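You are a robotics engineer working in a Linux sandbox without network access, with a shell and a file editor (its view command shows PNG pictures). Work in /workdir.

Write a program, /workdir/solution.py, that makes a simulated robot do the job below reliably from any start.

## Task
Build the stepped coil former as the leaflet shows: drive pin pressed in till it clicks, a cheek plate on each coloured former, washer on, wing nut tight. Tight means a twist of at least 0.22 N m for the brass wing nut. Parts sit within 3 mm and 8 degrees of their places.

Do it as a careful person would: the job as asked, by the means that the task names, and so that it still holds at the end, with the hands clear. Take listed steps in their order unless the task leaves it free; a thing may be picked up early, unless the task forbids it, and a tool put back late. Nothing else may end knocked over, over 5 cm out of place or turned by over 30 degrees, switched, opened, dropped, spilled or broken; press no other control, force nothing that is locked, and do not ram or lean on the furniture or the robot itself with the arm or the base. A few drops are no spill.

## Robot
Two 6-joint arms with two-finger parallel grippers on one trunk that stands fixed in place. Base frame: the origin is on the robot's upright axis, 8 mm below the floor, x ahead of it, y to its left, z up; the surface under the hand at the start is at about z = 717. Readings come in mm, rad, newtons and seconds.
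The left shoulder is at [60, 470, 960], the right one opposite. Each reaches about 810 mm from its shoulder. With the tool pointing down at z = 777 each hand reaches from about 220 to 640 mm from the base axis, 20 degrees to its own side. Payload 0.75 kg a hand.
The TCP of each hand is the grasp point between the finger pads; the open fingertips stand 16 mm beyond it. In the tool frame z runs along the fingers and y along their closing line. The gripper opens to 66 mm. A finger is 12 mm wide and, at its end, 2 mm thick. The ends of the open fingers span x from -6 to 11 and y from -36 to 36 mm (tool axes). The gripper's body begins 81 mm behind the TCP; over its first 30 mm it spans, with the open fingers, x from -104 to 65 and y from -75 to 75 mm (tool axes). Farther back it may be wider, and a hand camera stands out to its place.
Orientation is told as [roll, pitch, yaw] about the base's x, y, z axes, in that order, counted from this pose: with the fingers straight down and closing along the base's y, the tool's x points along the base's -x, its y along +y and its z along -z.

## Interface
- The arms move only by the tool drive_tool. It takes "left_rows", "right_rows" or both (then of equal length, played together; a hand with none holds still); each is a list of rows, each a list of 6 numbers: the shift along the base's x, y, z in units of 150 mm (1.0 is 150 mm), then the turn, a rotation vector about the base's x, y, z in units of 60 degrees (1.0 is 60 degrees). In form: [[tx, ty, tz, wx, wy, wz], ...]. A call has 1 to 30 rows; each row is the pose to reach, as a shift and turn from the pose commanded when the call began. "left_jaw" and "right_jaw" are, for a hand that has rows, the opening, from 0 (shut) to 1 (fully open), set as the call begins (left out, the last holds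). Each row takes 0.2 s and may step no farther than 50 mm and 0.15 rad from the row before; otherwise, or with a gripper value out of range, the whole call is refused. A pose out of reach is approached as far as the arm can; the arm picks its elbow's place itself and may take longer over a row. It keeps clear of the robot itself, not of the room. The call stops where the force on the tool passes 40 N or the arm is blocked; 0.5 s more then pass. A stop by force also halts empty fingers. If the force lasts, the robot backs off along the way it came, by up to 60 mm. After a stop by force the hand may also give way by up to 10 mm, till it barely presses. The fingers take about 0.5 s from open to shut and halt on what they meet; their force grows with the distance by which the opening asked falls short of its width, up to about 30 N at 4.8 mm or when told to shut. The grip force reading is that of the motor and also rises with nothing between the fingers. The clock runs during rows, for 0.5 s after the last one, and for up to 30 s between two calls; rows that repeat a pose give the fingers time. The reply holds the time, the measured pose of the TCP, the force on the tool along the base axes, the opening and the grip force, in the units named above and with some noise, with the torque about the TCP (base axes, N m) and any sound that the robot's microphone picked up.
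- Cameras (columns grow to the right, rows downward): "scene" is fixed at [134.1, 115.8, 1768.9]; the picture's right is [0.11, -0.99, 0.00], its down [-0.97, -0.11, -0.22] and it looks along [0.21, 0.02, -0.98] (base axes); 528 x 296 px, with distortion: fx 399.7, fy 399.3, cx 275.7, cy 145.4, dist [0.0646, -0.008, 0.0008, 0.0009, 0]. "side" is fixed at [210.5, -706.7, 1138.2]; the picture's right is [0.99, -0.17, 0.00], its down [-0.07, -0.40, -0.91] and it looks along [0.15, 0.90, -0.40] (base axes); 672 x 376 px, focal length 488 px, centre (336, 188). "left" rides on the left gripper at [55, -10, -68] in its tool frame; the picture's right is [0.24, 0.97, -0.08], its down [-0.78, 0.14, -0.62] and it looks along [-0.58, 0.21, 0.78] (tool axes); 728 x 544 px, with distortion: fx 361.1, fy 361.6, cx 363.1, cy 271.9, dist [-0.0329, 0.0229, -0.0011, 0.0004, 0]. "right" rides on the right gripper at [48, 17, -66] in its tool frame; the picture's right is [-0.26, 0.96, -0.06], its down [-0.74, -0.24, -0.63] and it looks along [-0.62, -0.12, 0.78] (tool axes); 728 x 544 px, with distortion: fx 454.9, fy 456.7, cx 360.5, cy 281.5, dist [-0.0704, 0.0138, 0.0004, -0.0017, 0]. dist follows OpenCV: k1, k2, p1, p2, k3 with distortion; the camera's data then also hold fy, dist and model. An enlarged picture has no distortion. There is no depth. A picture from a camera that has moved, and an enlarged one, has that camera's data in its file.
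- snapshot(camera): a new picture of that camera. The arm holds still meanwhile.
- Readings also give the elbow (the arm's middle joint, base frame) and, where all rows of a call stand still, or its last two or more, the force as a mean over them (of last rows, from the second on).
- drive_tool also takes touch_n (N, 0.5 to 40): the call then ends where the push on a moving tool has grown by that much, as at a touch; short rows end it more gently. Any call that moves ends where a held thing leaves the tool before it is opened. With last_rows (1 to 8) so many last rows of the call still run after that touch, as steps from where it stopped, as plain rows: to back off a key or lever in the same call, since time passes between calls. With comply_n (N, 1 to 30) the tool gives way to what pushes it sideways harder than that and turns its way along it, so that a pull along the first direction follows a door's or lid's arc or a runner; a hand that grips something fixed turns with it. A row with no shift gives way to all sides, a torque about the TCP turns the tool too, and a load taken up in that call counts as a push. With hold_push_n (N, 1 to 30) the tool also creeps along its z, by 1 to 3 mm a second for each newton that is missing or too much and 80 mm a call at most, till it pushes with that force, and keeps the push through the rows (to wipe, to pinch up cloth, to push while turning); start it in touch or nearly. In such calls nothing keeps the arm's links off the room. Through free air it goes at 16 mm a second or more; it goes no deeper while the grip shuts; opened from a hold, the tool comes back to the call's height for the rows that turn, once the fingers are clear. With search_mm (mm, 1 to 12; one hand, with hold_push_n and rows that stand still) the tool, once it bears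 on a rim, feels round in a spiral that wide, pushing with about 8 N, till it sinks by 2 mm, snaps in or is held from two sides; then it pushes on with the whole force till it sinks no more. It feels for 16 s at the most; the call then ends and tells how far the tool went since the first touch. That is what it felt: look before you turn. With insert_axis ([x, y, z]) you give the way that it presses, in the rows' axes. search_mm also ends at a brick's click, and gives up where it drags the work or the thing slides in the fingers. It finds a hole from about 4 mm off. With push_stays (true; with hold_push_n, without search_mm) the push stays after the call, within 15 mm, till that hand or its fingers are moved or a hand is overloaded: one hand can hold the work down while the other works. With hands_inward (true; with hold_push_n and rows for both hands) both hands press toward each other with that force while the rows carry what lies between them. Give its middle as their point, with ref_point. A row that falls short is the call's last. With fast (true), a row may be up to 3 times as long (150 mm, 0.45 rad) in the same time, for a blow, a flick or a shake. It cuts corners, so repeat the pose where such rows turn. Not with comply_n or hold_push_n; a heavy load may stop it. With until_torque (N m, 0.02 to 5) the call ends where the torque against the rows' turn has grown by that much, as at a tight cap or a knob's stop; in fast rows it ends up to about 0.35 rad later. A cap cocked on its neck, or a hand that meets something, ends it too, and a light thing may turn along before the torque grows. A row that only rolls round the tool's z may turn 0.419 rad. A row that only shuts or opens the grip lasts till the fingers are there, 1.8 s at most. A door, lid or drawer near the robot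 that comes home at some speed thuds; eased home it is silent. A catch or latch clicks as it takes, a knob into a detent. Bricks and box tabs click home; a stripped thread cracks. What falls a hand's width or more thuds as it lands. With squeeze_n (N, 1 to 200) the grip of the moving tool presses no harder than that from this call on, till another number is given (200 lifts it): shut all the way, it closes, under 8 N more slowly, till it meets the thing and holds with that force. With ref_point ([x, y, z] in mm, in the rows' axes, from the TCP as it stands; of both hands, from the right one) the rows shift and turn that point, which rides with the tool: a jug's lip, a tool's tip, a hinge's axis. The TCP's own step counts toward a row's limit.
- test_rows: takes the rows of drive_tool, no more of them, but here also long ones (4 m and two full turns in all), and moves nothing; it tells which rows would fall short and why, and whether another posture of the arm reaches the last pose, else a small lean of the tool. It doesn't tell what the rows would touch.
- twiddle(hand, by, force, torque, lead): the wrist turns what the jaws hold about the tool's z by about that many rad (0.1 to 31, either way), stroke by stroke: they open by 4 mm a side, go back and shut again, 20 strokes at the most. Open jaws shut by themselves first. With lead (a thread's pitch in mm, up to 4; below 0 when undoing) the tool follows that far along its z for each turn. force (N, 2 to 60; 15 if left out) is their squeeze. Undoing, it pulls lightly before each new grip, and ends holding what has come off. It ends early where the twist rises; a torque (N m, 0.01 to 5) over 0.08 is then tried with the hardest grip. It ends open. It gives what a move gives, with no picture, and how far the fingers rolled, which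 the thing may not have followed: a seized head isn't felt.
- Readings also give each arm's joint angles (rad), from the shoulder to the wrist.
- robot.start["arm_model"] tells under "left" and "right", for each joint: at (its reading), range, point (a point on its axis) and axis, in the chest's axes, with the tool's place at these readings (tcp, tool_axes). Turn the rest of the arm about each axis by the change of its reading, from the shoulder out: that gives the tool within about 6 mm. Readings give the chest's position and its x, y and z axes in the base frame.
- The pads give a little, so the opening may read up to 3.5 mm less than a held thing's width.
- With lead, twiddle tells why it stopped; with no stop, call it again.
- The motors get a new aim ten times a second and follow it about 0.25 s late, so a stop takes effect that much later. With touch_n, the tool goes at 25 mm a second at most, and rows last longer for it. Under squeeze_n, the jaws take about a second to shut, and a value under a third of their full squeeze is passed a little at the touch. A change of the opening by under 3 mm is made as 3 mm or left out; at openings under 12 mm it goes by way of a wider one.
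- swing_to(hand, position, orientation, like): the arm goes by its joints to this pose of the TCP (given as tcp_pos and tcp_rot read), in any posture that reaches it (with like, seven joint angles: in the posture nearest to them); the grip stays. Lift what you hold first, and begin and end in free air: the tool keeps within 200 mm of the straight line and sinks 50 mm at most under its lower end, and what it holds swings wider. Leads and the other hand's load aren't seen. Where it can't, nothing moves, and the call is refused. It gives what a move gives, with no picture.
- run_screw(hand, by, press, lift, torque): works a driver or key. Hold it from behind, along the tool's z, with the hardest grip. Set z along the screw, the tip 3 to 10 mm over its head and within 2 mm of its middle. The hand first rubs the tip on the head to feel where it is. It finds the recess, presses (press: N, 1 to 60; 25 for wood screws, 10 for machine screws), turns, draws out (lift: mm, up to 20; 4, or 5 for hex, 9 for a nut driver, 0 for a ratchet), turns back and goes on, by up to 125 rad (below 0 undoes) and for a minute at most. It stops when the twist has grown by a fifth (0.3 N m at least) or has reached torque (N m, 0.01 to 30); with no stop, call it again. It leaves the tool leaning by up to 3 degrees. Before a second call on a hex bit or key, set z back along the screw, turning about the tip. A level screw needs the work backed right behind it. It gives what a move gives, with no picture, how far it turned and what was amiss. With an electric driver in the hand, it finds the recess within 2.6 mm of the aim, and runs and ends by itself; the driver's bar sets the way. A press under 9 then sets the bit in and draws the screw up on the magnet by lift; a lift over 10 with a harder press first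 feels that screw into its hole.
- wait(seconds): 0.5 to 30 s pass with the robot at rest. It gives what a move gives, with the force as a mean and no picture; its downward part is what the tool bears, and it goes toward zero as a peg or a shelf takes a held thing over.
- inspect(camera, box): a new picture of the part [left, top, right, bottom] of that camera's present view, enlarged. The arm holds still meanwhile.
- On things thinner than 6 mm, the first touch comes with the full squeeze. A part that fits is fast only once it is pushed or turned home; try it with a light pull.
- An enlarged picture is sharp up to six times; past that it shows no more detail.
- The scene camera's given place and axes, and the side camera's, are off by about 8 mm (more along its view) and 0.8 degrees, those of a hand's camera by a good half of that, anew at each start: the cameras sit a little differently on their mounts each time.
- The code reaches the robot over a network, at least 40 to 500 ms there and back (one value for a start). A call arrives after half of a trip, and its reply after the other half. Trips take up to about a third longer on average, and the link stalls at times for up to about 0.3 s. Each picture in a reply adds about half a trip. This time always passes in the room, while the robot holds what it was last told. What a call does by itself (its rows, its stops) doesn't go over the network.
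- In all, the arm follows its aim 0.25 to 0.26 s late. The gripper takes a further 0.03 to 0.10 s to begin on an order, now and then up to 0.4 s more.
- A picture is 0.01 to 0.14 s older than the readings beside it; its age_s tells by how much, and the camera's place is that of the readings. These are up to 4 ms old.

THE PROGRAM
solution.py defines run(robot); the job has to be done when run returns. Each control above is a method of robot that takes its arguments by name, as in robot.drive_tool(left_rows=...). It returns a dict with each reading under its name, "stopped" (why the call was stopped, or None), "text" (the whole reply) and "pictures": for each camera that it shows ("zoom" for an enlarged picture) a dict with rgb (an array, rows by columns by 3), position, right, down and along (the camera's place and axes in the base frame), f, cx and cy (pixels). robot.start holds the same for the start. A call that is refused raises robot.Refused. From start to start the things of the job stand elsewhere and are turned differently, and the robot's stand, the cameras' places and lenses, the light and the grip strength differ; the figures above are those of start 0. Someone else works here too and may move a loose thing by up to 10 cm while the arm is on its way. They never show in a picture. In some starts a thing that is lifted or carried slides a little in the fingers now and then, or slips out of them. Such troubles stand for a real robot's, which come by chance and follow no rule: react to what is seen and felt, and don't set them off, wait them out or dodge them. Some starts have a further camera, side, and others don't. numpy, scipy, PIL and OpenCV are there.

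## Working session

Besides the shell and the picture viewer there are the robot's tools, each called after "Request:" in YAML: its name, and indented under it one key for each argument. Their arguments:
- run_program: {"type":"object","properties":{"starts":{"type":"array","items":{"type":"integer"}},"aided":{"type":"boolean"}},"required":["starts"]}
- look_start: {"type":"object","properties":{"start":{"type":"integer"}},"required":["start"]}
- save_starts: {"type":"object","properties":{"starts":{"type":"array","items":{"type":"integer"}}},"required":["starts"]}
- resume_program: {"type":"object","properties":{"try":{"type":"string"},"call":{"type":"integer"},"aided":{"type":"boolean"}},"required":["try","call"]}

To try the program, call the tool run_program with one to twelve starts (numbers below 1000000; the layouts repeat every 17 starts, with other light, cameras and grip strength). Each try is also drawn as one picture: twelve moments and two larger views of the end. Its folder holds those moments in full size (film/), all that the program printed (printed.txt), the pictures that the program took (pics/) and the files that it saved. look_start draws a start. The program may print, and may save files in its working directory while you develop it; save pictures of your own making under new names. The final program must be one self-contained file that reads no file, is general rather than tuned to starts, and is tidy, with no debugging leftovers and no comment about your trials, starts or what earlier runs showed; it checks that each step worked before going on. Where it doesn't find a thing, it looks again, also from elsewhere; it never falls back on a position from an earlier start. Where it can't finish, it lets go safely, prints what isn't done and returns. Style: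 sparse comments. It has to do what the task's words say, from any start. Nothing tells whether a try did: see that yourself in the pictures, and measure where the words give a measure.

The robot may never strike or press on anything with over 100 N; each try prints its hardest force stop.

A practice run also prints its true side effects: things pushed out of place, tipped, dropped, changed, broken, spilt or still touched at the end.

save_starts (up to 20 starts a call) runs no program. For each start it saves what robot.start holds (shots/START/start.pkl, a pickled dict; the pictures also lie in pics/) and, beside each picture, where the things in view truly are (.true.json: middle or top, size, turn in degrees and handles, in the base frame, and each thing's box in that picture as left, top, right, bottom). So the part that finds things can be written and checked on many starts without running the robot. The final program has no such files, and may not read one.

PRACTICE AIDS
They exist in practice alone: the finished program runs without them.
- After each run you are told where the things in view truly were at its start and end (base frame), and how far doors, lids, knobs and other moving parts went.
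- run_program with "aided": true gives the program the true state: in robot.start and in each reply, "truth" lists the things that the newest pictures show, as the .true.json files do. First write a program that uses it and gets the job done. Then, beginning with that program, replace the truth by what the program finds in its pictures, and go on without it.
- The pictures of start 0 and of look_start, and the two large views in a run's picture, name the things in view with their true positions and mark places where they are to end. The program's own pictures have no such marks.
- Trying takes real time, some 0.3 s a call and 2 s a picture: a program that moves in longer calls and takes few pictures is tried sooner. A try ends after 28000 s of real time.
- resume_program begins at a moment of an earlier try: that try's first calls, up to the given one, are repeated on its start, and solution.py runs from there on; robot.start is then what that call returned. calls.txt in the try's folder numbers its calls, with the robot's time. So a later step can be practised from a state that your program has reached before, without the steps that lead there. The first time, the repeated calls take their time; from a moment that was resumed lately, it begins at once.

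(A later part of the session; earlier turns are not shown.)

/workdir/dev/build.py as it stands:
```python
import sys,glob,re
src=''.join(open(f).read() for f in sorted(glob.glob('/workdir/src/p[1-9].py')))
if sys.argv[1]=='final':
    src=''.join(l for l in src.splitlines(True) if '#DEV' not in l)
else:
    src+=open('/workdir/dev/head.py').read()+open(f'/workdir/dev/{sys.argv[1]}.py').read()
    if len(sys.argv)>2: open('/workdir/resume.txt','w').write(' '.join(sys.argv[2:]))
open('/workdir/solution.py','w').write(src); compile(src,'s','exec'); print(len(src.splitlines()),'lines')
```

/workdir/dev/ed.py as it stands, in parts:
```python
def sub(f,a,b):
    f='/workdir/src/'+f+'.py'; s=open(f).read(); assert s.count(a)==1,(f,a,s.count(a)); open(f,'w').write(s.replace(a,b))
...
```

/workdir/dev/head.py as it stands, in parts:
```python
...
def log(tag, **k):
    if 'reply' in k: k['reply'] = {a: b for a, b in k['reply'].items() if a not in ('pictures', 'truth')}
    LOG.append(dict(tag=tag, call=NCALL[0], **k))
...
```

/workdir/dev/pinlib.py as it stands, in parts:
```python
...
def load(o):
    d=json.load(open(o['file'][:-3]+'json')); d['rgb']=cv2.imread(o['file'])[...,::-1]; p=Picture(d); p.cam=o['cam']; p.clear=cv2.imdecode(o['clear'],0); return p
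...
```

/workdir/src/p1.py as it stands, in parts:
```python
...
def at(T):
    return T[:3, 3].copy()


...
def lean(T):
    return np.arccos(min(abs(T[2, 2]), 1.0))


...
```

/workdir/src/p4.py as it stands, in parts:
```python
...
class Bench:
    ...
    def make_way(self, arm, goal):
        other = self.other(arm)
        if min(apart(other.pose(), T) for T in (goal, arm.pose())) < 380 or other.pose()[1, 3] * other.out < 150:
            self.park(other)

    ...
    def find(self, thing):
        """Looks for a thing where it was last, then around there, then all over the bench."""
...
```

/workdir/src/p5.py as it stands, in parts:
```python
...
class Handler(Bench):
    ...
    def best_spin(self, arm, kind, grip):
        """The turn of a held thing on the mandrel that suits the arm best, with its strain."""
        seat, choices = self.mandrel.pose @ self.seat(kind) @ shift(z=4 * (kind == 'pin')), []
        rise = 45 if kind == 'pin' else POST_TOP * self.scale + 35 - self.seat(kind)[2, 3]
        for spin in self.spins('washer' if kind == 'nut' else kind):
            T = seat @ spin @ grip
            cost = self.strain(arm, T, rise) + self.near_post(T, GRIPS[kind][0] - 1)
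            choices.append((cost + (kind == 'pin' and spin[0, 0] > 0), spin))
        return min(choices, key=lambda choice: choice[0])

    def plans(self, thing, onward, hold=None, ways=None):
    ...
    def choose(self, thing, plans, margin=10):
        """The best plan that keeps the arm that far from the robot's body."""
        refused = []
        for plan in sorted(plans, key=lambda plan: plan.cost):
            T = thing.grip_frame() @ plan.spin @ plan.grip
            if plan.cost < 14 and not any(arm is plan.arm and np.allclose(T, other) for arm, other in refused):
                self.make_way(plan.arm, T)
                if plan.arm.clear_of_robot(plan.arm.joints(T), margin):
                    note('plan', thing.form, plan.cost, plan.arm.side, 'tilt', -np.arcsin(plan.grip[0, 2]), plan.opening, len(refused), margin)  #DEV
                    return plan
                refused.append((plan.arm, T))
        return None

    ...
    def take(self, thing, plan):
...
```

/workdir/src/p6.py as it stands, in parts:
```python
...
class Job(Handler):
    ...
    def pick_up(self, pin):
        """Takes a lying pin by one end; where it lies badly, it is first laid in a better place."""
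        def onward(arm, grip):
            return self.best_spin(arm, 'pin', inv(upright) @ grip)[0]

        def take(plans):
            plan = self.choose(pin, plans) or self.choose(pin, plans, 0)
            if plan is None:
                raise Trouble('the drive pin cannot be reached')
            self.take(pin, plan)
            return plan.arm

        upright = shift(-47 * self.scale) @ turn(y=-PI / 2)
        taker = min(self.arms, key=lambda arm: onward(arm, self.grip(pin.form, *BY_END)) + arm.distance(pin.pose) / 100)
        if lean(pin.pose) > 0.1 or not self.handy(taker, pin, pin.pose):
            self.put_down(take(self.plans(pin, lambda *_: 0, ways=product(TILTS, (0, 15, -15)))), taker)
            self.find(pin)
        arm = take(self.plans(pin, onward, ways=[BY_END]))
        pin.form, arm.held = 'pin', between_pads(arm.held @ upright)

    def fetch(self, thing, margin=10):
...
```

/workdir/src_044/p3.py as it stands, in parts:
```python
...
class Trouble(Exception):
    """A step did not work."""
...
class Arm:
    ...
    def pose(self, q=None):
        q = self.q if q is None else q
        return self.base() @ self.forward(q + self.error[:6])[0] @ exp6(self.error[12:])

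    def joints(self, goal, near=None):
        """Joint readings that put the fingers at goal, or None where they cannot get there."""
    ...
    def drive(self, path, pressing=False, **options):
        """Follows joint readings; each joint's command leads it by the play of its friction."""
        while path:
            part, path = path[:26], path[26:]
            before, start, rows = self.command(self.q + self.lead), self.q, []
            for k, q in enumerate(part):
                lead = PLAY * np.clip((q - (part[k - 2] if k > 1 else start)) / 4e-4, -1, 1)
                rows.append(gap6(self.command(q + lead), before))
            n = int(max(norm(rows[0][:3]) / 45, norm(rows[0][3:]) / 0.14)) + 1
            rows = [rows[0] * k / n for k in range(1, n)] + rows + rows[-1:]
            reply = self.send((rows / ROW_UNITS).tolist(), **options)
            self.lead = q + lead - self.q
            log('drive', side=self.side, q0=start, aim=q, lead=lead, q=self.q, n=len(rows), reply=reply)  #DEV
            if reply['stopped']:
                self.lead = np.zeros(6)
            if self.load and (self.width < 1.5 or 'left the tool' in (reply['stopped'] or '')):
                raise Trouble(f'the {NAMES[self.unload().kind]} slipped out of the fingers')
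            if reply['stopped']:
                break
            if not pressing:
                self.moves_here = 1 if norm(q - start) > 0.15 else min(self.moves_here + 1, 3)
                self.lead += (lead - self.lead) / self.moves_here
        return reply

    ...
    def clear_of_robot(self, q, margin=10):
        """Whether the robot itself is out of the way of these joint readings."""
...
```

View /workdir/v/m1.png

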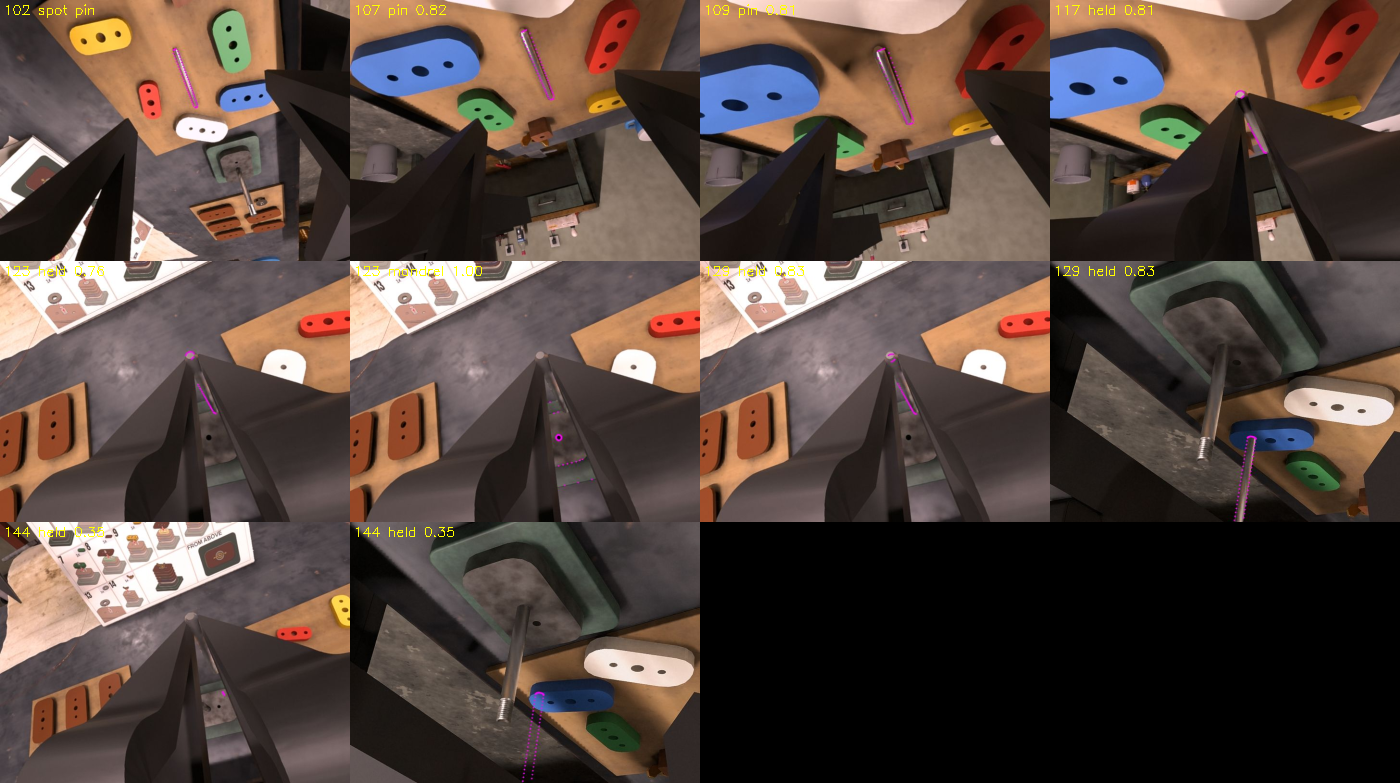

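```bash
cd /workdir/dev && timeout 100 python3 -c "
import pickle,numpy as np
np.set_printoptions(precision=2,suppress=True,linewidth=200)
L=pickle.load(open('/workdir/runs/047_start33/log.pkl','rb'))
for e in L:
    if e['tag']=='drive' and 116<=e['call']<=142:
        print(e['call'],e['side'],'aim',e['aim'],'got',e['q'],e['reply'].get('text','')[:330].replace('\n',' '))
"; cat head.py
```

```text
116 right aim [ 0.96  0.82  1.39 -0.32  1.38  2.7 ] got [ 0.96  0.82  1.39 -0.31  1.38  2.7 ] clock: 545.7 left_tcp_pos: [314.4, 494.6, 970.5] left_tcp_rot: [0.073, -0.002, -0.059] left_force: [-3.7, -1.3, -1.4] left_ft_torque: [-0.02, -0.04, -0.08] left_width: 66.0 left_grasp_force: 0.0 left_joint angles: [-0.038, -0.298, 0.0, 2.189, -0.077, 1.244, -0.073] left_elbow: [29.0, 468.9, 1264.0] right_tcp_pos: [348.5, -160.7,
118 right aim [ 0.96  0.56  1.25 -0.31  1.77  2.59] got [ 0.96  0.55  1.26 -0.31  1.77  2.58] clock: 549.8 left_tcp_pos: [314.4, 494.6, 970.5] left_tcp_rot: [0.073, -0.002, -0.059] left_force: [-3.5, -0.1, -0.9] left_ft_torque: [-0.02, -0.05, -0.04] left_width: 66.0 left_grasp_force: 0.1 left_joint angles: [-0.038, -0.298, 0.0, 2.189, -0.077, 1.244, -0.073] left_elbow: [29.0, 468.9, 1264.0] right_tcp_pos: [348.4, -161.6,
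119 right aim [ 1.16  0.56  1.3  -0.59  1.66  1.4 ] got [ 1.16  0.57  1.3  -0.59  1.66  1.39] clock: 555.9 left_tcp_pos: [314.5, 494.6, 970.5] left_tcp_rot: [0.073, -0.002, -0.059] left_force: [-2.7, -1.0, -1.6] left_ft_torque: [-0.02, -0.03, -0.04] left_width: 66.0 left_grasp_force: 0.1 left_joint angles: [-0.038, -0.298, 0.0, 2.189, -0.077, 1.244, -0.073] left_elbow: [29.0, 468.9, 1264.0] right_tcp_pos: [333.6, -115.1,
120 right aim [ 1.39  0.53  1.54 -1.09  1.33 -0.65] got [ 1.39  0.52  1.54 -1.08  1.33 -0.65] clock: 562.0 left_tcp_pos: [314.5, 494.6, 970.5] left_tcp_rot: [0.073, -0.002, -0.059] left_force: [-3.4, -0.2, -1.8] left_ft_torque: [-0.03, -0.01, -0.04] left_width: 66.0 left_grasp_force: 0.0 left_joint angles: [-0.038, -0.298, 0.0, 2.189, -0.077, 1.244, -0.073] left_elbow: [29.0, 468.9, 1264.0] right_tcp_pos: [311.0, -41.8, 
121 right aim [ 1.42  0.51  1.61 -1.21  1.24 -1.08] got [ 1.42  0.51  1.61 -1.21  1.23 -1.08] clock: 565.8 left_tcp_pos: [314.5, 494.6, 970.6] left_tcp_rot: [0.073, -0.002, -0.059] left_force: [-2.6, -1.2, -1.4] left_ft_torque: [0.0, -0.06, -0.1] left_width: 66.0 left_grasp_force: 0.0 left_joint angles: [-0.038, -0.298, 0.0, 2.189, -0.077, 1.244, -0.073] left_elbow: [29.0, 468.9, 1264.0] right_tcp_pos: [307.7, -26.6, 946
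122 right aim [ 1.42  0.63  1.64 -1.26  1.18 -0.94] got [ 1.42  0.63  1.64 -1.26  1.19 -0.93] clock: 567.5 left_tcp_pos: [314.5, 494.6, 970.6] left_tcp_rot: [0.073, -0.002, -0.059] left_force: [-2.4, -0.4, -1.7] left_ft_torque: [-0.02, -0.04, -0.08] left_width: 66.0 left_grasp_force: 0.0 left_joint angles: [-0.038, -0.298, 0.0, 2.189, -0.077, 1.244, -0.073] left_elbow: [29.0, 468.9, 1264.0] right_tcp_pos: [306.3, -26.2, 
124 right aim [ 1.44  0.71  1.61 -1.26  1.18 -0.88] got [ 1.42  0.63  1.64 -1.26  1.18 -0.93] clock: 569.3 left_tcp_pos: [314.5, 494.6, 970.6] left_tcp_rot: [0.073, -0.002, -0.059] left_force: [-3.5, -0.5, -0.9] left_ft_torque: [-0.03, -0.04, -0.06] left_width: 66.0 left_grasp_force: 0.1 left_joint angles: [-0.038, -0.298, 0.0, 2.189, -0.077, 1.244, -0.073] left_elbow: [29.0, 468.9, 1264.0] right_tcp_pos: [306.3, -26.2, 
125 right aim [ 1.44  0.73  1.6  -1.27  1.17 -0.85] got [ 1.42  0.63  1.64 -1.26  1.18 -0.94] clock: 570.8 left_tcp_pos: [314.5, 494.6, 970.6] left_tcp_rot: [0.073, -0.002, -0.059] left_force: [-4.0, -0.4, -1.3] left_ft_torque: [-0.04, -0.04, -0.02] left_width: 66.0 left_grasp_force: 0.0 left_joint angles: [-0.038, -0.298, 0.0, 2.189, -0.077, 1.244, -0.073] left_elbow: [29.0, 468.9, 1264.0] right_tcp_pos: [306.3, -26.1, 
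126 left aim [ 0.34  0.37  1.45  0.27  1.49 -1.63] got [ 0.34  0.37  1.44  0.27  1.5  -1.62] clock: 576.9 left_tcp_pos: [441.2, 279.8, 956.6] left_tcp_rot: [-0.166, -0.269, -1.899] left_force: [-6.5, 1.9, -0.5] left_ft_torque: [0.05, -0.01, 0.09] left_width: 66.0 left_grasp_force: 0.0 left_joint angles: [0.339, 0.368, 0.0, 1.443, 0.267, 1.501, -1.625] left_elbow: [213.8, 414.9, 1218.2] right_tcp_pos: [306.3, -26.1, 881.
127 left aim [ 0.4   0.65  1.02  0.36  1.7  -2.09] got [ 0.4   0.65  1.02  0.36  1.7  -2.09] clock: 580.2 left_tcp_pos: [477.1, 216.2, 949.8] left_tcp_rot: [-0.016, -0.428, -2.496] left_force: [-7.1, 3.5, -1.5] left_ft_torque: [0.0, -0.04, 0.1] left_width: 66.0 left_grasp_force: 0.0 left_joint angles: [0.401, 0.649, 0.0, 1.025, 0.361, 1.696, -2.093] left_elbow: [271.0, 380.1, 1163.2] right_tcp_pos: [306.3, -26.1, 881.2]
130 right aim [ 1.44  0.78  1.55 -1.27  1.18 -0.86] got [ 1.41  0.64  1.63 -1.26  1.18 -0.95] clock: 587.2 left_tcp_pos: [477.1, 216.2, 949.8] left_tcp_rot: [-0.016, -0.428, -2.496] left_force: [-7.7, 2.9, -0.9] left_ft_torque: [0.02, -0.02, 0.06] left_width: 66.0 left_grasp_force: 0.1 left_joint angles: [0.401, 0.649, 0.0, 1.025, 0.361, 1.696, -2.093] left_elbow: [271.0, 380.1, 1163.2] right_tcp_pos: [309.1, -24.8, 880.
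131 right aim [ 1.44  0.79  1.55 -1.27  1.18 -0.85] got [ 1.41  0.64  1.63 -1.26  1.18 -0.95] clock: 588.3 left_tcp_pos: [477.1, 216.2, 949.8] left_tcp_rot: [-0.016, -0.428, -2.496] left_force: [-8.5, 2.5, -1.0] left_ft_torque: [-0.03, -0.02, 0.12] left_width: 66.0 left_grasp_force: 0.0 left_joint angles: [0.401, 0.649, 0.0, 1.025, 0.361, 1.696, -2.093] left_elbow: [271.0, 380.1, 1163.2] right_tcp_pos: [309.1, -24.8, 880
132 right aim [ 1.44  0.79  1.55 -1.27  1.18 -0.85] got [ 1.41  0.64  1.63 -1.26  1.18 -0.95] clock: 589.3 left_tcp_pos: [477.1, 216.2, 949.8] left_tcp_rot: [-0.016, -0.428, -2.496] left_force: [-8.1, 4.0, -2.4] left_ft_torque: [-0.04, -0.07, 0.11] left_width: 66.0 left_grasp_force: 0.0 left_joint angles: [0.401, 0.649, 0.0, 1.025, 0.361, 1.696, -2.093] left_elbow: [271.0, 380.1, 1163.2] right_tcp_pos: [309.1, -24.8, 880
133 right aim [ 1.44  0.79  1.55 -1.27  1.18 -0.85] got [ 1.41  0.64  1.63 -1.26  1.18 -0.95] clock: 590.5 left_tcp_pos: [477.1, 216.2, 949.8] left_tcp_rot: [-0.016, -0.428, -2.496] left_force: [-8.1, 2.8, -0.7] left_ft_torque: [0.01, -0.08, 0.14] left_width: 66.0 left_grasp_force: 0.0 left_joint angles: [0.401, 0.649, 0.0, 1.025, 0.361, 1.696, -2.093] left_elbow: [271.0, 380.1, 1163.2] right_tcp_pos: [309.1, -24.8, 880.
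134 right aim [ 1.44  0.79  1.55 -1.27  1.18 -0.85] got [ 1.41  0.64  1.63 -1.26  1.18 -0.95] clock: 591.6 left_tcp_pos: [477.1, 216.2, 949.8] left_tcp_rot: [-0.016, -0.428, -2.496] left_force: [-7.3, 3.2, -1.5] left_ft_torque: [-0.02, -0.06, 0.09] left_width: 66.0 left_grasp_force: 0.1 left_joint angles: [0.401, 0.649, 0.0, 1.025, 0.361, 1.696, -2.093] left_elbow: [271.0, 380.1, 1163.2] right_tcp_pos: [309.1, -24.7, 880
135 right aim [ 1.44  0.79  1.55 -1.27  1.18 -0.85] got [ 1.41  0.64  1.63 -1.26  1.18 -0.95] clock: 592.6 left_tcp_pos: [477.1, 216.2, 949.8] left_tcp_rot: [-0.016, -0.428, -2.496] left_force: [-6.9, 2.9, -1.2] left_ft_torque: [-0.02, -0.04, 0.09] left_width: 66.0 left_grasp_force: 0.2 left_joint angles: [0.401, 0.649, 0.0, 1.025, 0.361, 1.696, -2.093] left_elbow: [271.0, 380.1, 1163.2] right_tcp_pos: [309.1, -24.7, 880
136 right aim [ 1.43  0.72  1.59 -1.27  1.18 -0.89] got [ 1.41  0.64  1.63 -1.26  1.18 -0.95] clock: 594.2 left_tcp_pos: [477.1, 216.2, 949.8] left_tcp_rot: [-0.016, -0.428, -2.496] left_force: [-7.0, 3.2, -0.9] left_ft_torque: [-0.05, -0.05, 0.08] left_width: 66.0 left_grasp_force: 0.1 left_joint angles: [0.401, 0.649, 0.0, 1.025, 0.361, 1.696, -2.093] left_elbow: [271.0, 380.1, 1163.2] right_tcp_pos: [309.3, -24.7, 881
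137 right aim [ 1.44  0.81  1.54 -1.28  1.17 -0.84] got [ 1.41  0.64  1.63 -1.26  1.18 -0.95] clock: 595.3 left_tcp_pos: [477.1, 216.2, 949.8] left_tcp_rot: [-0.016, -0.428, -2.496] left_force: [-8.7, 3.6, -0.7] left_ft_torque: [-0.04, -0.04, 0.09] left_width: 66.0 left_grasp_force: 0.1 left_joint angles: [0.401, 0.649, 0.0, 1.025, 0.361, 1.696, -2.093] left_elbow: [271.0, 380.1, 1163.2] right_tcp_pos: [309.3, -24.7, 881
138 right aim [ 1.44  0.69  1.55 -1.23  1.21 -0.97] got [ 1.41  0.53  1.61 -1.21  1.23 -1.09] clock: 601.5 left_tcp_pos: [477.1, 216.2, 949.8] left_tcp_rot: [-0.016, -0.428, -2.496] left_force: [-8.5, 3.5, -2.0] left_ft_torque: [-0.02, -0.04, 0.05] left_width: 66.0 left_grasp_force: 0.0 left_joint angles: [0.401, 0.649, 0.0, 1.025, 0.361, 1.696, -2.093] left_elbow: [271.0, 380.1, 1163.2] right_tcp_pos: [310.2, -28.7, 932
139 right aim [ 1.44  0.68  1.56 -1.22  1.21 -0.96] got [ 1.42  0.53  1.6  -1.2   1.24 -1.1 ] clock: 604.2 left_tcp_pos: [477.1, 216.2, 949.8] left_tcp_rot: [-0.016, -0.428, -2.496] left_force: [-8.2, 3.3, -1.7] left_ft_torque: [-0.06, -0.06, 0.12] left_width: 66.0 left_grasp_force: 0.0 left_joint angles: [0.401, 0.649, 0.0, 1.025, 0.361, 1.696, -2.093] left_elbow: [271.0, 380.1, 1163.2] right_tcp_pos: [307.6, -26.7, 935
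140 right aim [ 1.44  0.58  1.53 -1.18  1.26 -1.09] got [ 1.41  0.45  1.55 -1.16  1.29 -1.23] clock: 608.0 left_tcp_pos: [477.1, 216.2, 949.8] left_tcp_rot: [-0.016, -0.428, -2.496] left_force: [-7.6, 3.6, -0.7] left_ft_torque: [-0.02, -0.07, 0.12] left_width: 66.0 left_grasp_force: 0.1 left_joint angles: [0.403, 0.651, 0.0, 1.025, 0.361, 1.696, -2.093] left_elbow: [271.0, 380.1, 1163.2] right_tcp_pos: [309.1, -28.8, 985
141 right aim [ 1.41  0.44  1.54 -1.16  1.3  -1.25] got [ 1.38  0.33  1.5  -1.14  1.34 -1.42] clock: 609.7 left_tcp_pos: [477.1, 216.2, 949.8] left_tcp_rot: [-0.016, -0.428, -2.496] left_force: [-7.9, 2.9, -0.9] left_ft_torque: [0.01, -0.07, 0.07] left_width: 66.0 left_grasp_force: 0.1 left_joint angles: [0.403, 0.651, 0.0, 1.025, 0.361, 1.696, -2.093] left_elbow: [271.0, 380.1, 1163.2] right_tcp_pos: [322.8, -46.6, 1055
142 right aim [ 1.44  0.44  1.5  -1.15  1.33 -1.24] got [ 1.43  0.39  1.5  -1.14  1.35 -1.31] clock: 613.1 left_tcp_pos: [477.1, 216.2, 949.8] left_tcp_rot: [-0.016, -0.428, -2.496] left_force: [-8.1, 3.9, -1.6] left_ft_torque: [-0.03, -0.05, 0.11] left_width: 66.0 left_grasp_force: 0.0 left_joint angles: [0.403, 0.651, 0.0, 1.025, 0.361, 1.696, -2.093] left_elbow: [271.0, 380.1, 1163.2] right_tcp_pos: [300.5, -28.4, 103


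import pickle, os, sys, time, traceback
np.set_printoptions(precision=2, suppress=True, linewidth=220)
LOG = []; NCALL = [0]; NOTES = open('notes.txt', 'w'); CLOCK = [0]
def note(*a):
    print(NCALL[0], *[round(float(x), 3) if isinstance(x, (float, np.floating)) else x for x in a], file=NOTES, flush=True)
def log(tag, **k):
    if 'reply' in k: k['reply'] = {a: b for a, b in k['reply'].items() if a not in ('pictures', 'truth')}
    LOG.append(dict(tag=tag, call=NCALL[0], **k))
def show(tag, pic, items):
    im = pic.rgb[..., ::-1].astype(np.uint8).copy()
    for M, T in items:
        C = inv(pic.cam) @ T; L, _ = visible(pic, M, C)
        if len(L):
            for u in project(pic, L, C)[1]: cv2.circle(im, tuple(int(v) for v in np.round(u * 16)), 18, (255, 0, 255), -1, cv2.LINE_AA, 4)
    LOG.append(dict(tag='show', name=tag, call=NCALL[0], jpg=cv2.imencode('.jpg', im, [1, 80])[1], cam=pic.cam, clear=cv2.imencode('.png', pic.clear)[1], poses=[T for _, T in items]))
class Spy:
    def __init__(self, robot): self._r = robot; self.start = robot.start; self.Refused = robot.Refused
    def __getattr__(self, name):
        f = getattr(self._r, name)
        def call(**k):
            NCALL[0] += 1; r = f(**k); CLOCK[0] = r.get('clock', CLOCK[0])
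            if r.get('stopped'): note('STOPPED', r['stopped'])
            for key in r:
                if 'sound' in key or 'hear' in key: note('SOUND', r[key])
            return r
        return call
def checkpoint(job, tag):
    def flat(a): return {k: v for k, v in a.__dict__.items() if k not in ('robot', 'load', 'arms', 'things', 'mandrel', 'sample', 'boards', 'lens')}
    idx = lambda t: job.things.index(t) if t in job.things else None
    st = dict(job=flat(job), arms=[flat(a) for a in job.arms], things=[t.__dict__ for t in job.things], loads=[idx(a.load) for a in job.arms], call=NCALL[0], clock=CLOCK[0], tag=tag, boards=[tuple(b) for b in job.boards], lens=[dict(a.lens.__dict__, rgb=None, light=None) if tag == 'survey' else None for a in job.arms])
    LOG.append(dict(tag='state', st=pickle.dumps(st), call=NCALL[0])); note('CHECKPOINT', tag, 't', CLOCK[0], 'cpu', time.process_time())
def restore(robot, cls):
    run_, call = open('/workdir/resume.txt').read().split()
    st = pickle.loads([e for e in pickle.load(open(f'/workdir/runs/{run_}/log.pkl', 'rb')) if e['tag'] == 'state' and e['call'] == int(call)][-1]['st'])
    job = cls.__new__(cls); job.__dict__.update(st['job']); job.robot = robot; NCALL[0] = st['call']
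    job.things = [Thing.__new__(Thing) for _ in st['things']]; job.arms = [Arm.__new__(Arm) for _ in st['arms']]
    for t, d in zip(job.things, st['things']): t.form = d['kind']; t.__dict__.update(d)
    for a, d, k in zip(job.arms, st['arms'], st['loads']): a.moves_here = 0; a.heard = ''; a.__dict__.update(d); a.robot = robot; a.load = None if k is None else job.things[k]; q = a.q; a.read(robot.start); a.lead = a.lead + q - a.q
    job.boards = [Board(*b) for b in st['boards']]
    for a, d in zip(job.arms, pickle.loads([e for e in pickle.load(open(f'/workdir/runs/{run_}/log.pkl', 'rb')) if e['tag'] == 'state'][0]['st'])['lens']): a.lens = Picture.__new__(Picture); a.lens.__dict__.update(d)
    return job
def run(robot):
    robot = Spy(robot)
    try:
        main(restore(robot, Job) if robot.start.get('clock', 1) > 0 else Job(robot))
    except Exception:
        note(traceback.format_exc()); print(traceback.format_exc()[-600:])
    finally:
        note('END t', CLOCK[0], 'cpu', time.process_time()); pickle.dump(LOG, open('log.pkl', 'wb'))
```

```bash
cd /workdir/dev && timeout 100 python3 -c "
import pickle,numpy as np,glob
np.set_printoptions(precision=2,suppress=True,linewidth=200)
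L=pickle.load(open('/workdir/runs/047_start33/log.pkl','rb'))
for e in L:
    if e['tag']=='drive' and e['call'] in (121,122,124,138):
        print(e['call'],e['side'],[k for k in e['reply'] if not k.startswith(('left','right'))],e['reply'].get('text','')[560:].replace('\n',' | '))
"
timeout 500 python3 -c "
import pickle,numpy as np,glob,re
np.set_printoptions(precision=3,suppress=True,linewidth=200)
for f in sorted(glob.glob('/workdir/runs/04[45]_*/log.pkl')+glob.glob('/workdir/runs/038_*/log.pkl')):
    L=pickle.load(open(f,'rb'))
    D=[e for e in L if e['tag']=='drive']
    S=[e for e in D if 'short' in e['reply']['text'] or 'reach' in e['reply']['text']]
    print(f,len(D),len(S),max(np.abs(e['aim']-e['q']).max() for e in D).round(3))
    for e in S[:4]: print('    ',e['call'],e['aim']-e['q'],e['reply']['text'].split('\n')[-1][:200])
"
```

```text
121 right ['stopped', 'text', 'clock', 'chest position', 'chest axes'] : [89.9, -274.8, 1193.2] | right joints allow a turn about the tool's z of: [4.014, -1.92] | chest position: [-0.0, 0.1, 959.9] | chest axes: [[1.0, 0.0, 0.0], [0.0, 1.0, 0.0], [0.0, 0.0, 1.0]]
122 right ['stopped', 'text', 'clock', 'chest position', 'chest axes'] lbow: [93.9, -247.0, 1166.0] | right joints allow a turn about the tool's z of: [0.0, -2.094] | chest position: [-0.0, 0.1, 959.9] | chest axes: [[1.0, 0.0, 0.0], [0.0, 1.0, 0.0], [0.0, 0.0, 1.0]]
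124 right ['stopped', 'text', 'clock', 'chest position', 'chest axes'] lbow: [93.9, -247.0, 1166.0] | right hand out of reach, approached as far as the arm can: row 1 (row 1: the arm would meet the robot's body; short by 4.0 mm and 0.017 rad) | right joints allow a turn about the tool's z of: [0.0, -2.094] | chest position: [-0.0, 0.1, 959.9] | chest axes: [[1.0, 0.0, 0.0], [0.0, 1.0, 0.0], [0.0, 0.0, 1.0]]
138 right ['stopped', 'text', 'clock', 'chest position', 'chest axes']  [93.0, -268.0, 1188.1] | right joints allow a turn about the tool's z of: [4.014, -1.92] | chest position: [-0.0, 0.1, 959.9] | chest axes: [[1.0, 0.0, 0.0], [0.0, 1.0, 0.0], [0.0, 0.0, 1.0]]
/workdir/runs/038_start20/log.pkl 517 0 0.069
/workdir/runs/038_start21/log.pkl 594 0 0.067
/workdir/runs/038_start22/log.pkl 640 0 0.094
/workdir/runs/038_start23/log.pkl 597 0 0.039
/workdir/runs/038_start24/log.pkl 547 0 0.096
/workdir/runs/038_start25/log.pkl 526 0 0.033
/workdir/runs/038_start36/log.pkl 607 0 0.047
/workdir/runs/038_start69/log.pkl 965 0 0.065
/workdir/runs/044_start26/log.pkl 591 0 0.032
/workdir/runs/044_start27/log.pkl 592 0 0.04
/workdir/runs/044_start28/log.pkl 581 0 0.068
/workdir/runs/044_start29/log.pkl 553 0 0.056
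/workdir/runs/044_start30/log.pkl 548 0 0.043
/workdir/runs/044_start31/log.pkl 593 0 0.055
/workdir/runs/044_start32/log.pkl 582 0 0.035
/workdir/runs/044_start33/log.pkl 240 0 0.084
/workdir/runs/044_start34/log.pkl 576 0 0.056
/workdir/runs/044_start86/log.pkl 590 0 0.032
/workdir/runs/045_start2/log.pkl 308 0 0.044
/workdir/runs/045_start23/log.pkl 109 0 0.035
/workdir/runs/045_start24/log.pkl 116 0 0.084
/workdir/runs/045_start25/log.pkl 105 0 0.042
/workdir/runs/045_start28/log.pkl 114 0 0.07
/workdir/runs/045_start30/log.pkl 108 0 0.052
/workdir/runs/045_start31/log.pkl 110 0 0.055
/workdir/runs/045_start33/log.pkl 155 0 0.082
```

```bash
cd /workdir/dev && cat ed.py && python3 - <<'EOF'
from ed import *
sub('p5', """            choices.append((cost + (kind == 'pin' and spin[0, 0] > 0), spin))
        return min(choices, key=lambda choice: choice[0])
""", """            choices.append((cost + (kind == 'pin' and spin[0, 0] > 0), spin, T))
        for cost, spin, T in sorted(choices, key=lambda choice: choice[0]):
            if cost < np.inf and (lean(T) < 0.9 or self.free_way(arm, T)):
                return cost, spin
        return np.inf, None

    def free_way(self, arm, T, margin=10):
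        self.make_way(arm, T)
        return arm.clear_of_robot(arm.joints(T), margin)
""")
sub('p5', """                self.make_way(plan.arm, T)
                if plan.arm.clear_of_robot(plan.arm.joints(T), margin):
""", """                if self.free_way(plan.arm, T, margin):
""")
sub('p3', """            if reply['stopped']:
                self.lead = np.zeros(6)
""", """            fell_short = 'out of reach' in reply['text']
            if reply['stopped'] or fell_short:
                self.lead = np.zeros(6)
""")
sub('p3', """            if reply['stopped']:
                break
            if not pressing:""", """            if fell_short and norm(at(self.pose(q)) - at(self.pose())) > 15:
                raise Trouble(f'the {self.side} hand cannot get to {at(self.pose(q)).round()}')
            if reply['stopped']:
                break
            if not pressing and not fell_short:""")
sub('p6', """            self.find(pin)
        arm = take(""", """            self.find(pin)
        if pin.form != 'lying pin':
            raise Trouble('the drive pin does not lie where it was put')
        arm = take(""")
EOF
cd /workdir && python3 dev/build.py e16 044_start33 46
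```

```text
def sub(f,a,b):
    f='/workdir/src/'+f+'.py'; s=open(f).read(); assert s.count(a)==1,(f,a,s.count(a)); open(f,'w').write(s.replace(a,b))
def cut(f,a,b,new):
    """replace from marker a up to (not including) marker b (None: to the end)"""
    f='/workdir/src/'+f+'.py'; s=open(f).read(); assert s.count(a)==1,(f,a,s.count(a)); i=s.index(a); k=len(s) if b is None else s.index(b,i+1); open(f,'w').write(s[:i]+new+s[k:])
1975 lines
```

Request:
resume_program:
  try: "044_start33"
  call: 165

```text
start 33: the program ran to its end; ended at 806 s after 183 calls; force stops 0; side effects: none; picture: runs/048_start33/film.png
truly, at the start (base frame, mm): mandrel foot middle [384.0, 43.0, 766.0], turned -73.0 degrees; white former middle [347.0, -109.0, 718.0], turned -38.0 degrees; brown cheek plate middle [399.0, 389.0, 722.0], turned 1.0 degrees; blue former middle [269.0, -145.0, 718.0], turned 168.0 degrees; brown cheek plate middle [400.0, 298.0, 722.0], turned 1.0 degrees; green former middle [275.0, -228.0, 718.0], turned 94.0 degrees; brown cheek plate middle [401.0, 207.0, 722.0], turned 1.0 degrees; yellow former middle [412.0, -292.0, 718.0], turned 169.0 degrees; brown cheek plate middle [273.0, 389.0, 722.0], turned -2.0 degrees; red former middle [401.0, -193.0, 718.0], turned 72.0 degrees; brown cheek plate middle [281.0, 293.0, 722.0], turned 9.0 degrees; wide washer middle [278.0, 205.0, 722.0], turned 86.0 degrees; drive pin middle [322.0, -284.0, 758.0], turned 36.0 degrees; brass wing nut middle [295.0, -330.0, 723.0], turned 132.0 degrees; former board middle [336.0, -213.0, 719.0], turned -87.0 degrees; cheek board middle [339.0, 297.0, 712.0], turned -89.0 degrees
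truly, at the end (base frame, mm): mandrel foot middle [312.0, 6.0, 766.0], turned -93.0 degrees; white former middle [348.0, -111.0, 718.0], turned -36.0 degrees; brown cheek plate middle [399.0, 389.0, 722.0], turned 1.0 degrees; blue former middle [269.0, -145.0, 718.0], turned 168.0 degrees; brown cheek plate middle [400.0, 298.0, 722.0], turned 1.0 degrees; green former middle [275.0, -228.0, 718.0], turned 94.0 degrees; brown cheek plate middle [401.0, 207.0, 722.0], turned 1.0 degrees; yellow former middle [412.0, -292.0, 718.0], turned 169.0 degrees; brown cheek plate middle [273.0, 389.0, 722.0], turned -2.0 degrees; red former middle [401.0, -193.0, 718.0], turned 72.0 degrees; brown cheek plate middle [281.0, 293.0, 722.0], turned 9.0 degrees; wide washer middle [278.0, 205.0, 722.0], turned 86.0 degrees; drive pin middle [311.0, -14.0, 766.0], turned 118.0 degrees; brass wing nut middle [295.0, -329.0, 723.0], turned 132.0 degrees; cheek board middle [339.0, 297.0, 712.0], turned -89.0 degrees; former board middle [336.0, -213.0, 719.0], turned -87.0 degrees
DONE
```

```bash
cd /workdir && grep -v settle runs/048_start33/notes.txt | cut -c1-200; cat dev/e13.py dev/e14.py
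```

```text
52 spot mandrel [310.66   6.11 733.48] [0.97, 0.97, 0.97, 0.97, 0.97, 0.97]
52 FOUND mandrel [310.66   6.11 733.48] 0.003 0.968
61 spot lying pin [294.52 -46.31 719.13] [0.57, 0.57, 0.57, 0.56, 0.56, 0.56]
67 spot lying pin [288.29 -57.08 736.4 ] [0.59, 0.59, 0.59, 0.59, 0.59, 0.59]
73 spot pin [303.22  -8.63 815.75] [0.41, 0.29, 0.29, 0.29, 0.29, 0.29]
79 spot lying pin [289.46 -43.64 720.94] [0.72, 0.72, 0.71, 0.71, 0.71, 0.7]
85 spot lying pin [287.58 -58.06 733.1 ] [0.69, 0.69, 0.69, 0.69, 0.69, 0.69]
85 FOUND lying pin [287.58 -58.06 733.1 ] 0.32 0.692
87 REFUSED [284.85 -32.78 813.72] fall short: row 4, 5, 6 (row 4: the arm would meet the robot's body; short by 62.0 mm and 0.244 rad; no clear posture reaches the last pose from here;
88 REFUSED [291.43 -36.21 816.34] fall short: row 4, 5, 6 (row 4: the arm would meet the robot's body; short by 50.0 mm and 0.175 rad; no clear posture reaches the last pose from here;
89 REFUSED [279.73 -25.47 809.65] fall short: row 4, 5, 6 (row 4: the arm would meet the robot's body; short by 72.0 mm and 0.297 rad; no clear posture reaches the last pose from here)
91 REFUSED [297.62  -7.81 814.43] fall short: row 4, 5, 6 (row 4: the arm would meet the robot's body; short by 49.0 mm and 0.209 rad; no clear posture reaches the last pose from here;
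93 plan lying pin 1.093 right tilt -0.0 19.9 0 10
96 refresh pin 0.698 0.717 [-0.14 -0.01 -1.02 -0.06  0.25 -0.66]
98 refresh pin 0.756 0.8 [-0.27 -1.15 -1.86  0.08  0.03  0.03]
102 at grip [ 0.78 -0.75 -0.24]
103 width 4.3 5.9
105 place 0.153 [ 341.   -204.    715.64] 1.571
109 held lying pin 0.938 0.533 [-7.49  0.31  1.02 -0.11 -9.17  0.81] w 4.3
112 put [1.47 0.62 4.57] [-3.8 -4.   9.9] 4.3
121 spot lying pin [ 344.06 -190.25  713.53] [0.68, 0.68, 0.68, 0.68, 0.68, 0.67]
127 spot lying pin [ 344.62 -196.46  716.65] [0.65, 0.65, 0.65, 0.65, 0.64, 0.64]
127 FOUND lying pin [ 344.62 -196.46  716.65] 0.043 0.651
129 REFUSED [284.85 -32.78 813.72] fall short: row 4, 5, 6 (row 4: the arm would meet the robot's body; short by 62.0 mm and 0.244 rad; no clear posture reaches the last pose from here;
130 REFUSED [291.43 -36.21 816.34] fall short: row 4, 5, 6 (row 4: the arm would meet the robot's body; short by 50.0 mm and 0.175 rad; no clear posture reaches the last pose from here;
131 REFUSED [279.73 -25.47 809.65] fall short: row 4, 5, 6 (row 4: the arm would meet the robot's body; short by 72.0 mm and 0.297 rad; no clear posture reaches the last pose from here)
133 REFUSED [297.62  -7.81 814.43] fall short: row 4, 5, 6 (row 4: the arm would meet the robot's body; short by 53.0 mm and 0.227 rad; no clear posture reaches the last pose from here)
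135 plan lying pin 7.791 right tilt -0.5 19.9 0 10
139 refresh pin 0.8 1.0 [ 0.04  0.13 -0.28  0.42  0.2  -0.  ]
141 refresh pin 0.8 1.0 [-0.18 -0.9  -1.2  -0.35  0.22 -0.02]
145 at grip [0.58 0.89 0.44]
146 width 4.6 5.9
148 held pin 0.8 0.377 [-0.82 -0.04  0.   -0.01 -2.36  0.  ] w 4.6
149 REFUSED [296.38  -7.56 815.16] fall short: row 4, 5, 6 (row 4: the arm would meet the robot's body; short by 39.0 mm and 0.838 rad; no clear posture reaches the last pose from here)
150 REFUSED [298.37  -3.5  815.72] fall short: row 4, 5, 6 (row 4: the arm would meet the robot's body; short by 18.0 mm and 0.349 rad; no clear posture reaches the last pose from here)
156 held pin 0.814 0.406 [-0.22 -0.01 -0.   -0.01  0.16  0.  ] w 4.6
156 refresh mandrel 0.918 0.253 [-0.23  0.09  0.08 -0.02  0.02  0.65]
161 witness 0.886 0.971 [ 0.49 -0.23  0.09  0.02  0.12 -0.39] -0.258
162 held pin 0.883 0.71 [-0.7  -0.03 -1.1  -0.01 -0.45  0.  ] w 4.6
168    offered [ 0.24  1.07 -1.58] [-2.2 -1.5  2.1]
170    push 5 [ 0.72  0.44 -3.96]
171    push 7 [ 0.22 -0.39 -5.45]
172    push 9 [-0.2  -0.75 -7.37]
174 witness 0.862 0.942 [ 0.48 -0.31  0.11  0.02  0.17 -0.41] -0.056
175 held pin 0.78 0.654 [ 0.4   0.    5.99 -0.    0.37  0.  ] w 4.6
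175 TRY pin 0 [-0.51 -0.23  2.73] [-0.36 -0.28 -7.36] [-1.6 -1.6 -0.6]
176 home pin [ 0.12 -0.16 -7.35] -13.768
186 refresh mandrel 0.916 0.789 [-0.04 -0.11  0.43  0.08  0.09 -0.51]
186 pin top 0.925 1.0 [-0.04  0.27  5.17]
195 press 4 [ 0.45 -0.58  5.24] [ 2.2 -4.9  9.6]
196 press 6 [ 0.76 -0.66  5.21] [ 1.5 -4.7  8.5]
197 press 10 [ 0.54 -0.86  5.12] [ 2.4 -2.8 10.4]
198 press 14 [0.08 0.59 4.07] [-1.1  3.9 13.2]
199 SOUND snap
199 press 18 [-0.12  1.39 -0.15] [-0.7  1.9 16.1]
207 refresh mandrel 0.946 0.788 [ 0.11  0.09  0.16  0.03  0.02 -0.  ]
207 pin top 0.919 1.0 [-0.62  0.93 -0.15]
219 straight [-0.33  0.36 -7.72] 4.3
227 refresh mandrel 0.952 0.773 [-0.04  0.21 -0.07 -0.02 -0.    0.02]
227 pin top 0.919 1.0 [-0.03 -0.11  0.33]
227 DONE
229 END t 805.6 cpu 93.365
def main(j):
    try:
        if not j.things: j.survey(); checkpoint(j, 'survey')
        pin = j.every('pin')[0]
        for t in (j.mandrel, pin):
            if not t.known: j.find(t)
        j.draw_near(); a = at(pin.pose)
        for k in range(3):
            try: j.fetch(pin); break
            except Trouble as e: note('TROUBLE', e); j.recover(pin, False); j.find(pin)
        arm = j.holder(); u = (a[0] * 7.3) % 1; p = a + (0.3 + 0.5 * u) * (at(j.mandrel.pose) - a)
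        T = arm.pose(); T[:3, 3] = p[0], p[1], j.cruise(arm)
        j.go(arm, arm.pulled_in(T)); arm.unload(); arm.jaws(20); j.robot.wait(seconds=3)
        j.recover(pin, False); checkpoint(j, 'dropped')
        r = j.robot.snapshot(camera='scene'); note('TRUTH', [t for t in (r.get('truth') or []) if 'pin' in t['name']])
        j.persist(pin, 4); note('DONE'); print('DONE')
    finally: j.withdraw()
def main(j):
    nut = j.every('nut')[0]; rng = np.random.default_rng(int(j.table * 100))
    try:
        for rep in range(7):
            note('==== lay', rep)
            try:
                if nut.form == 'nut':
                    plan = j.choose(nut, [p._replace(cost=p.cost + 7 * p.grip[1, 2]) for p in j.plans(nut, lambda *_: 0, 'wings')]) or j.choose(nut, j.plans(nut, lambda *_: 0))
                    j.take(nut, plan); arm = plan.arm; t = -0.8 if plan.grip[1, 2] + plan.grip[0, 2] < 0 else 0.95
                    while True:
                        T = shift(rng.uniform(250, 400), rng.uniform(-330, -120), j.table + rng.uniform(60, 90)) @ turn(z=rng.uniform(0, 6.3)) @ turn(y=t) @ DOWNWARD
                        if j.strain(arm, T, 100) < 2 and apart(T, j.mandrel.pose) > 190 and apart(T, j.every('block')[0].pose) > 60 and arm.clear_of_robot(arm.joints(T)): break
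                    j.go(arm, T); arm.unload(); arm.jaws(OPEN); j.robot.wait(seconds=2)
            except Trouble as e: note('TROUBLE (lay)', e)
            for k in range(4):
                for arm in j.arms: j.rise(arm)
                j.find(nut)
                if nut.form == 'nut': break
                try: j.stand_up(nut); note('STOOD', k); break
                except Trouble as e: note('TROUBLE', e)
        note('DONE'); print('DONE')
    finally: j.withdraw()
```

```bash
cd /workdir && python3 dev/build.py full && timeout 560 python3 dev/dry.py 5 | tail -5; python3 dev/build.py e13
```

```text
1974 lines
DONE
5 [570] [1035.5999999999988]
1986 lines
```

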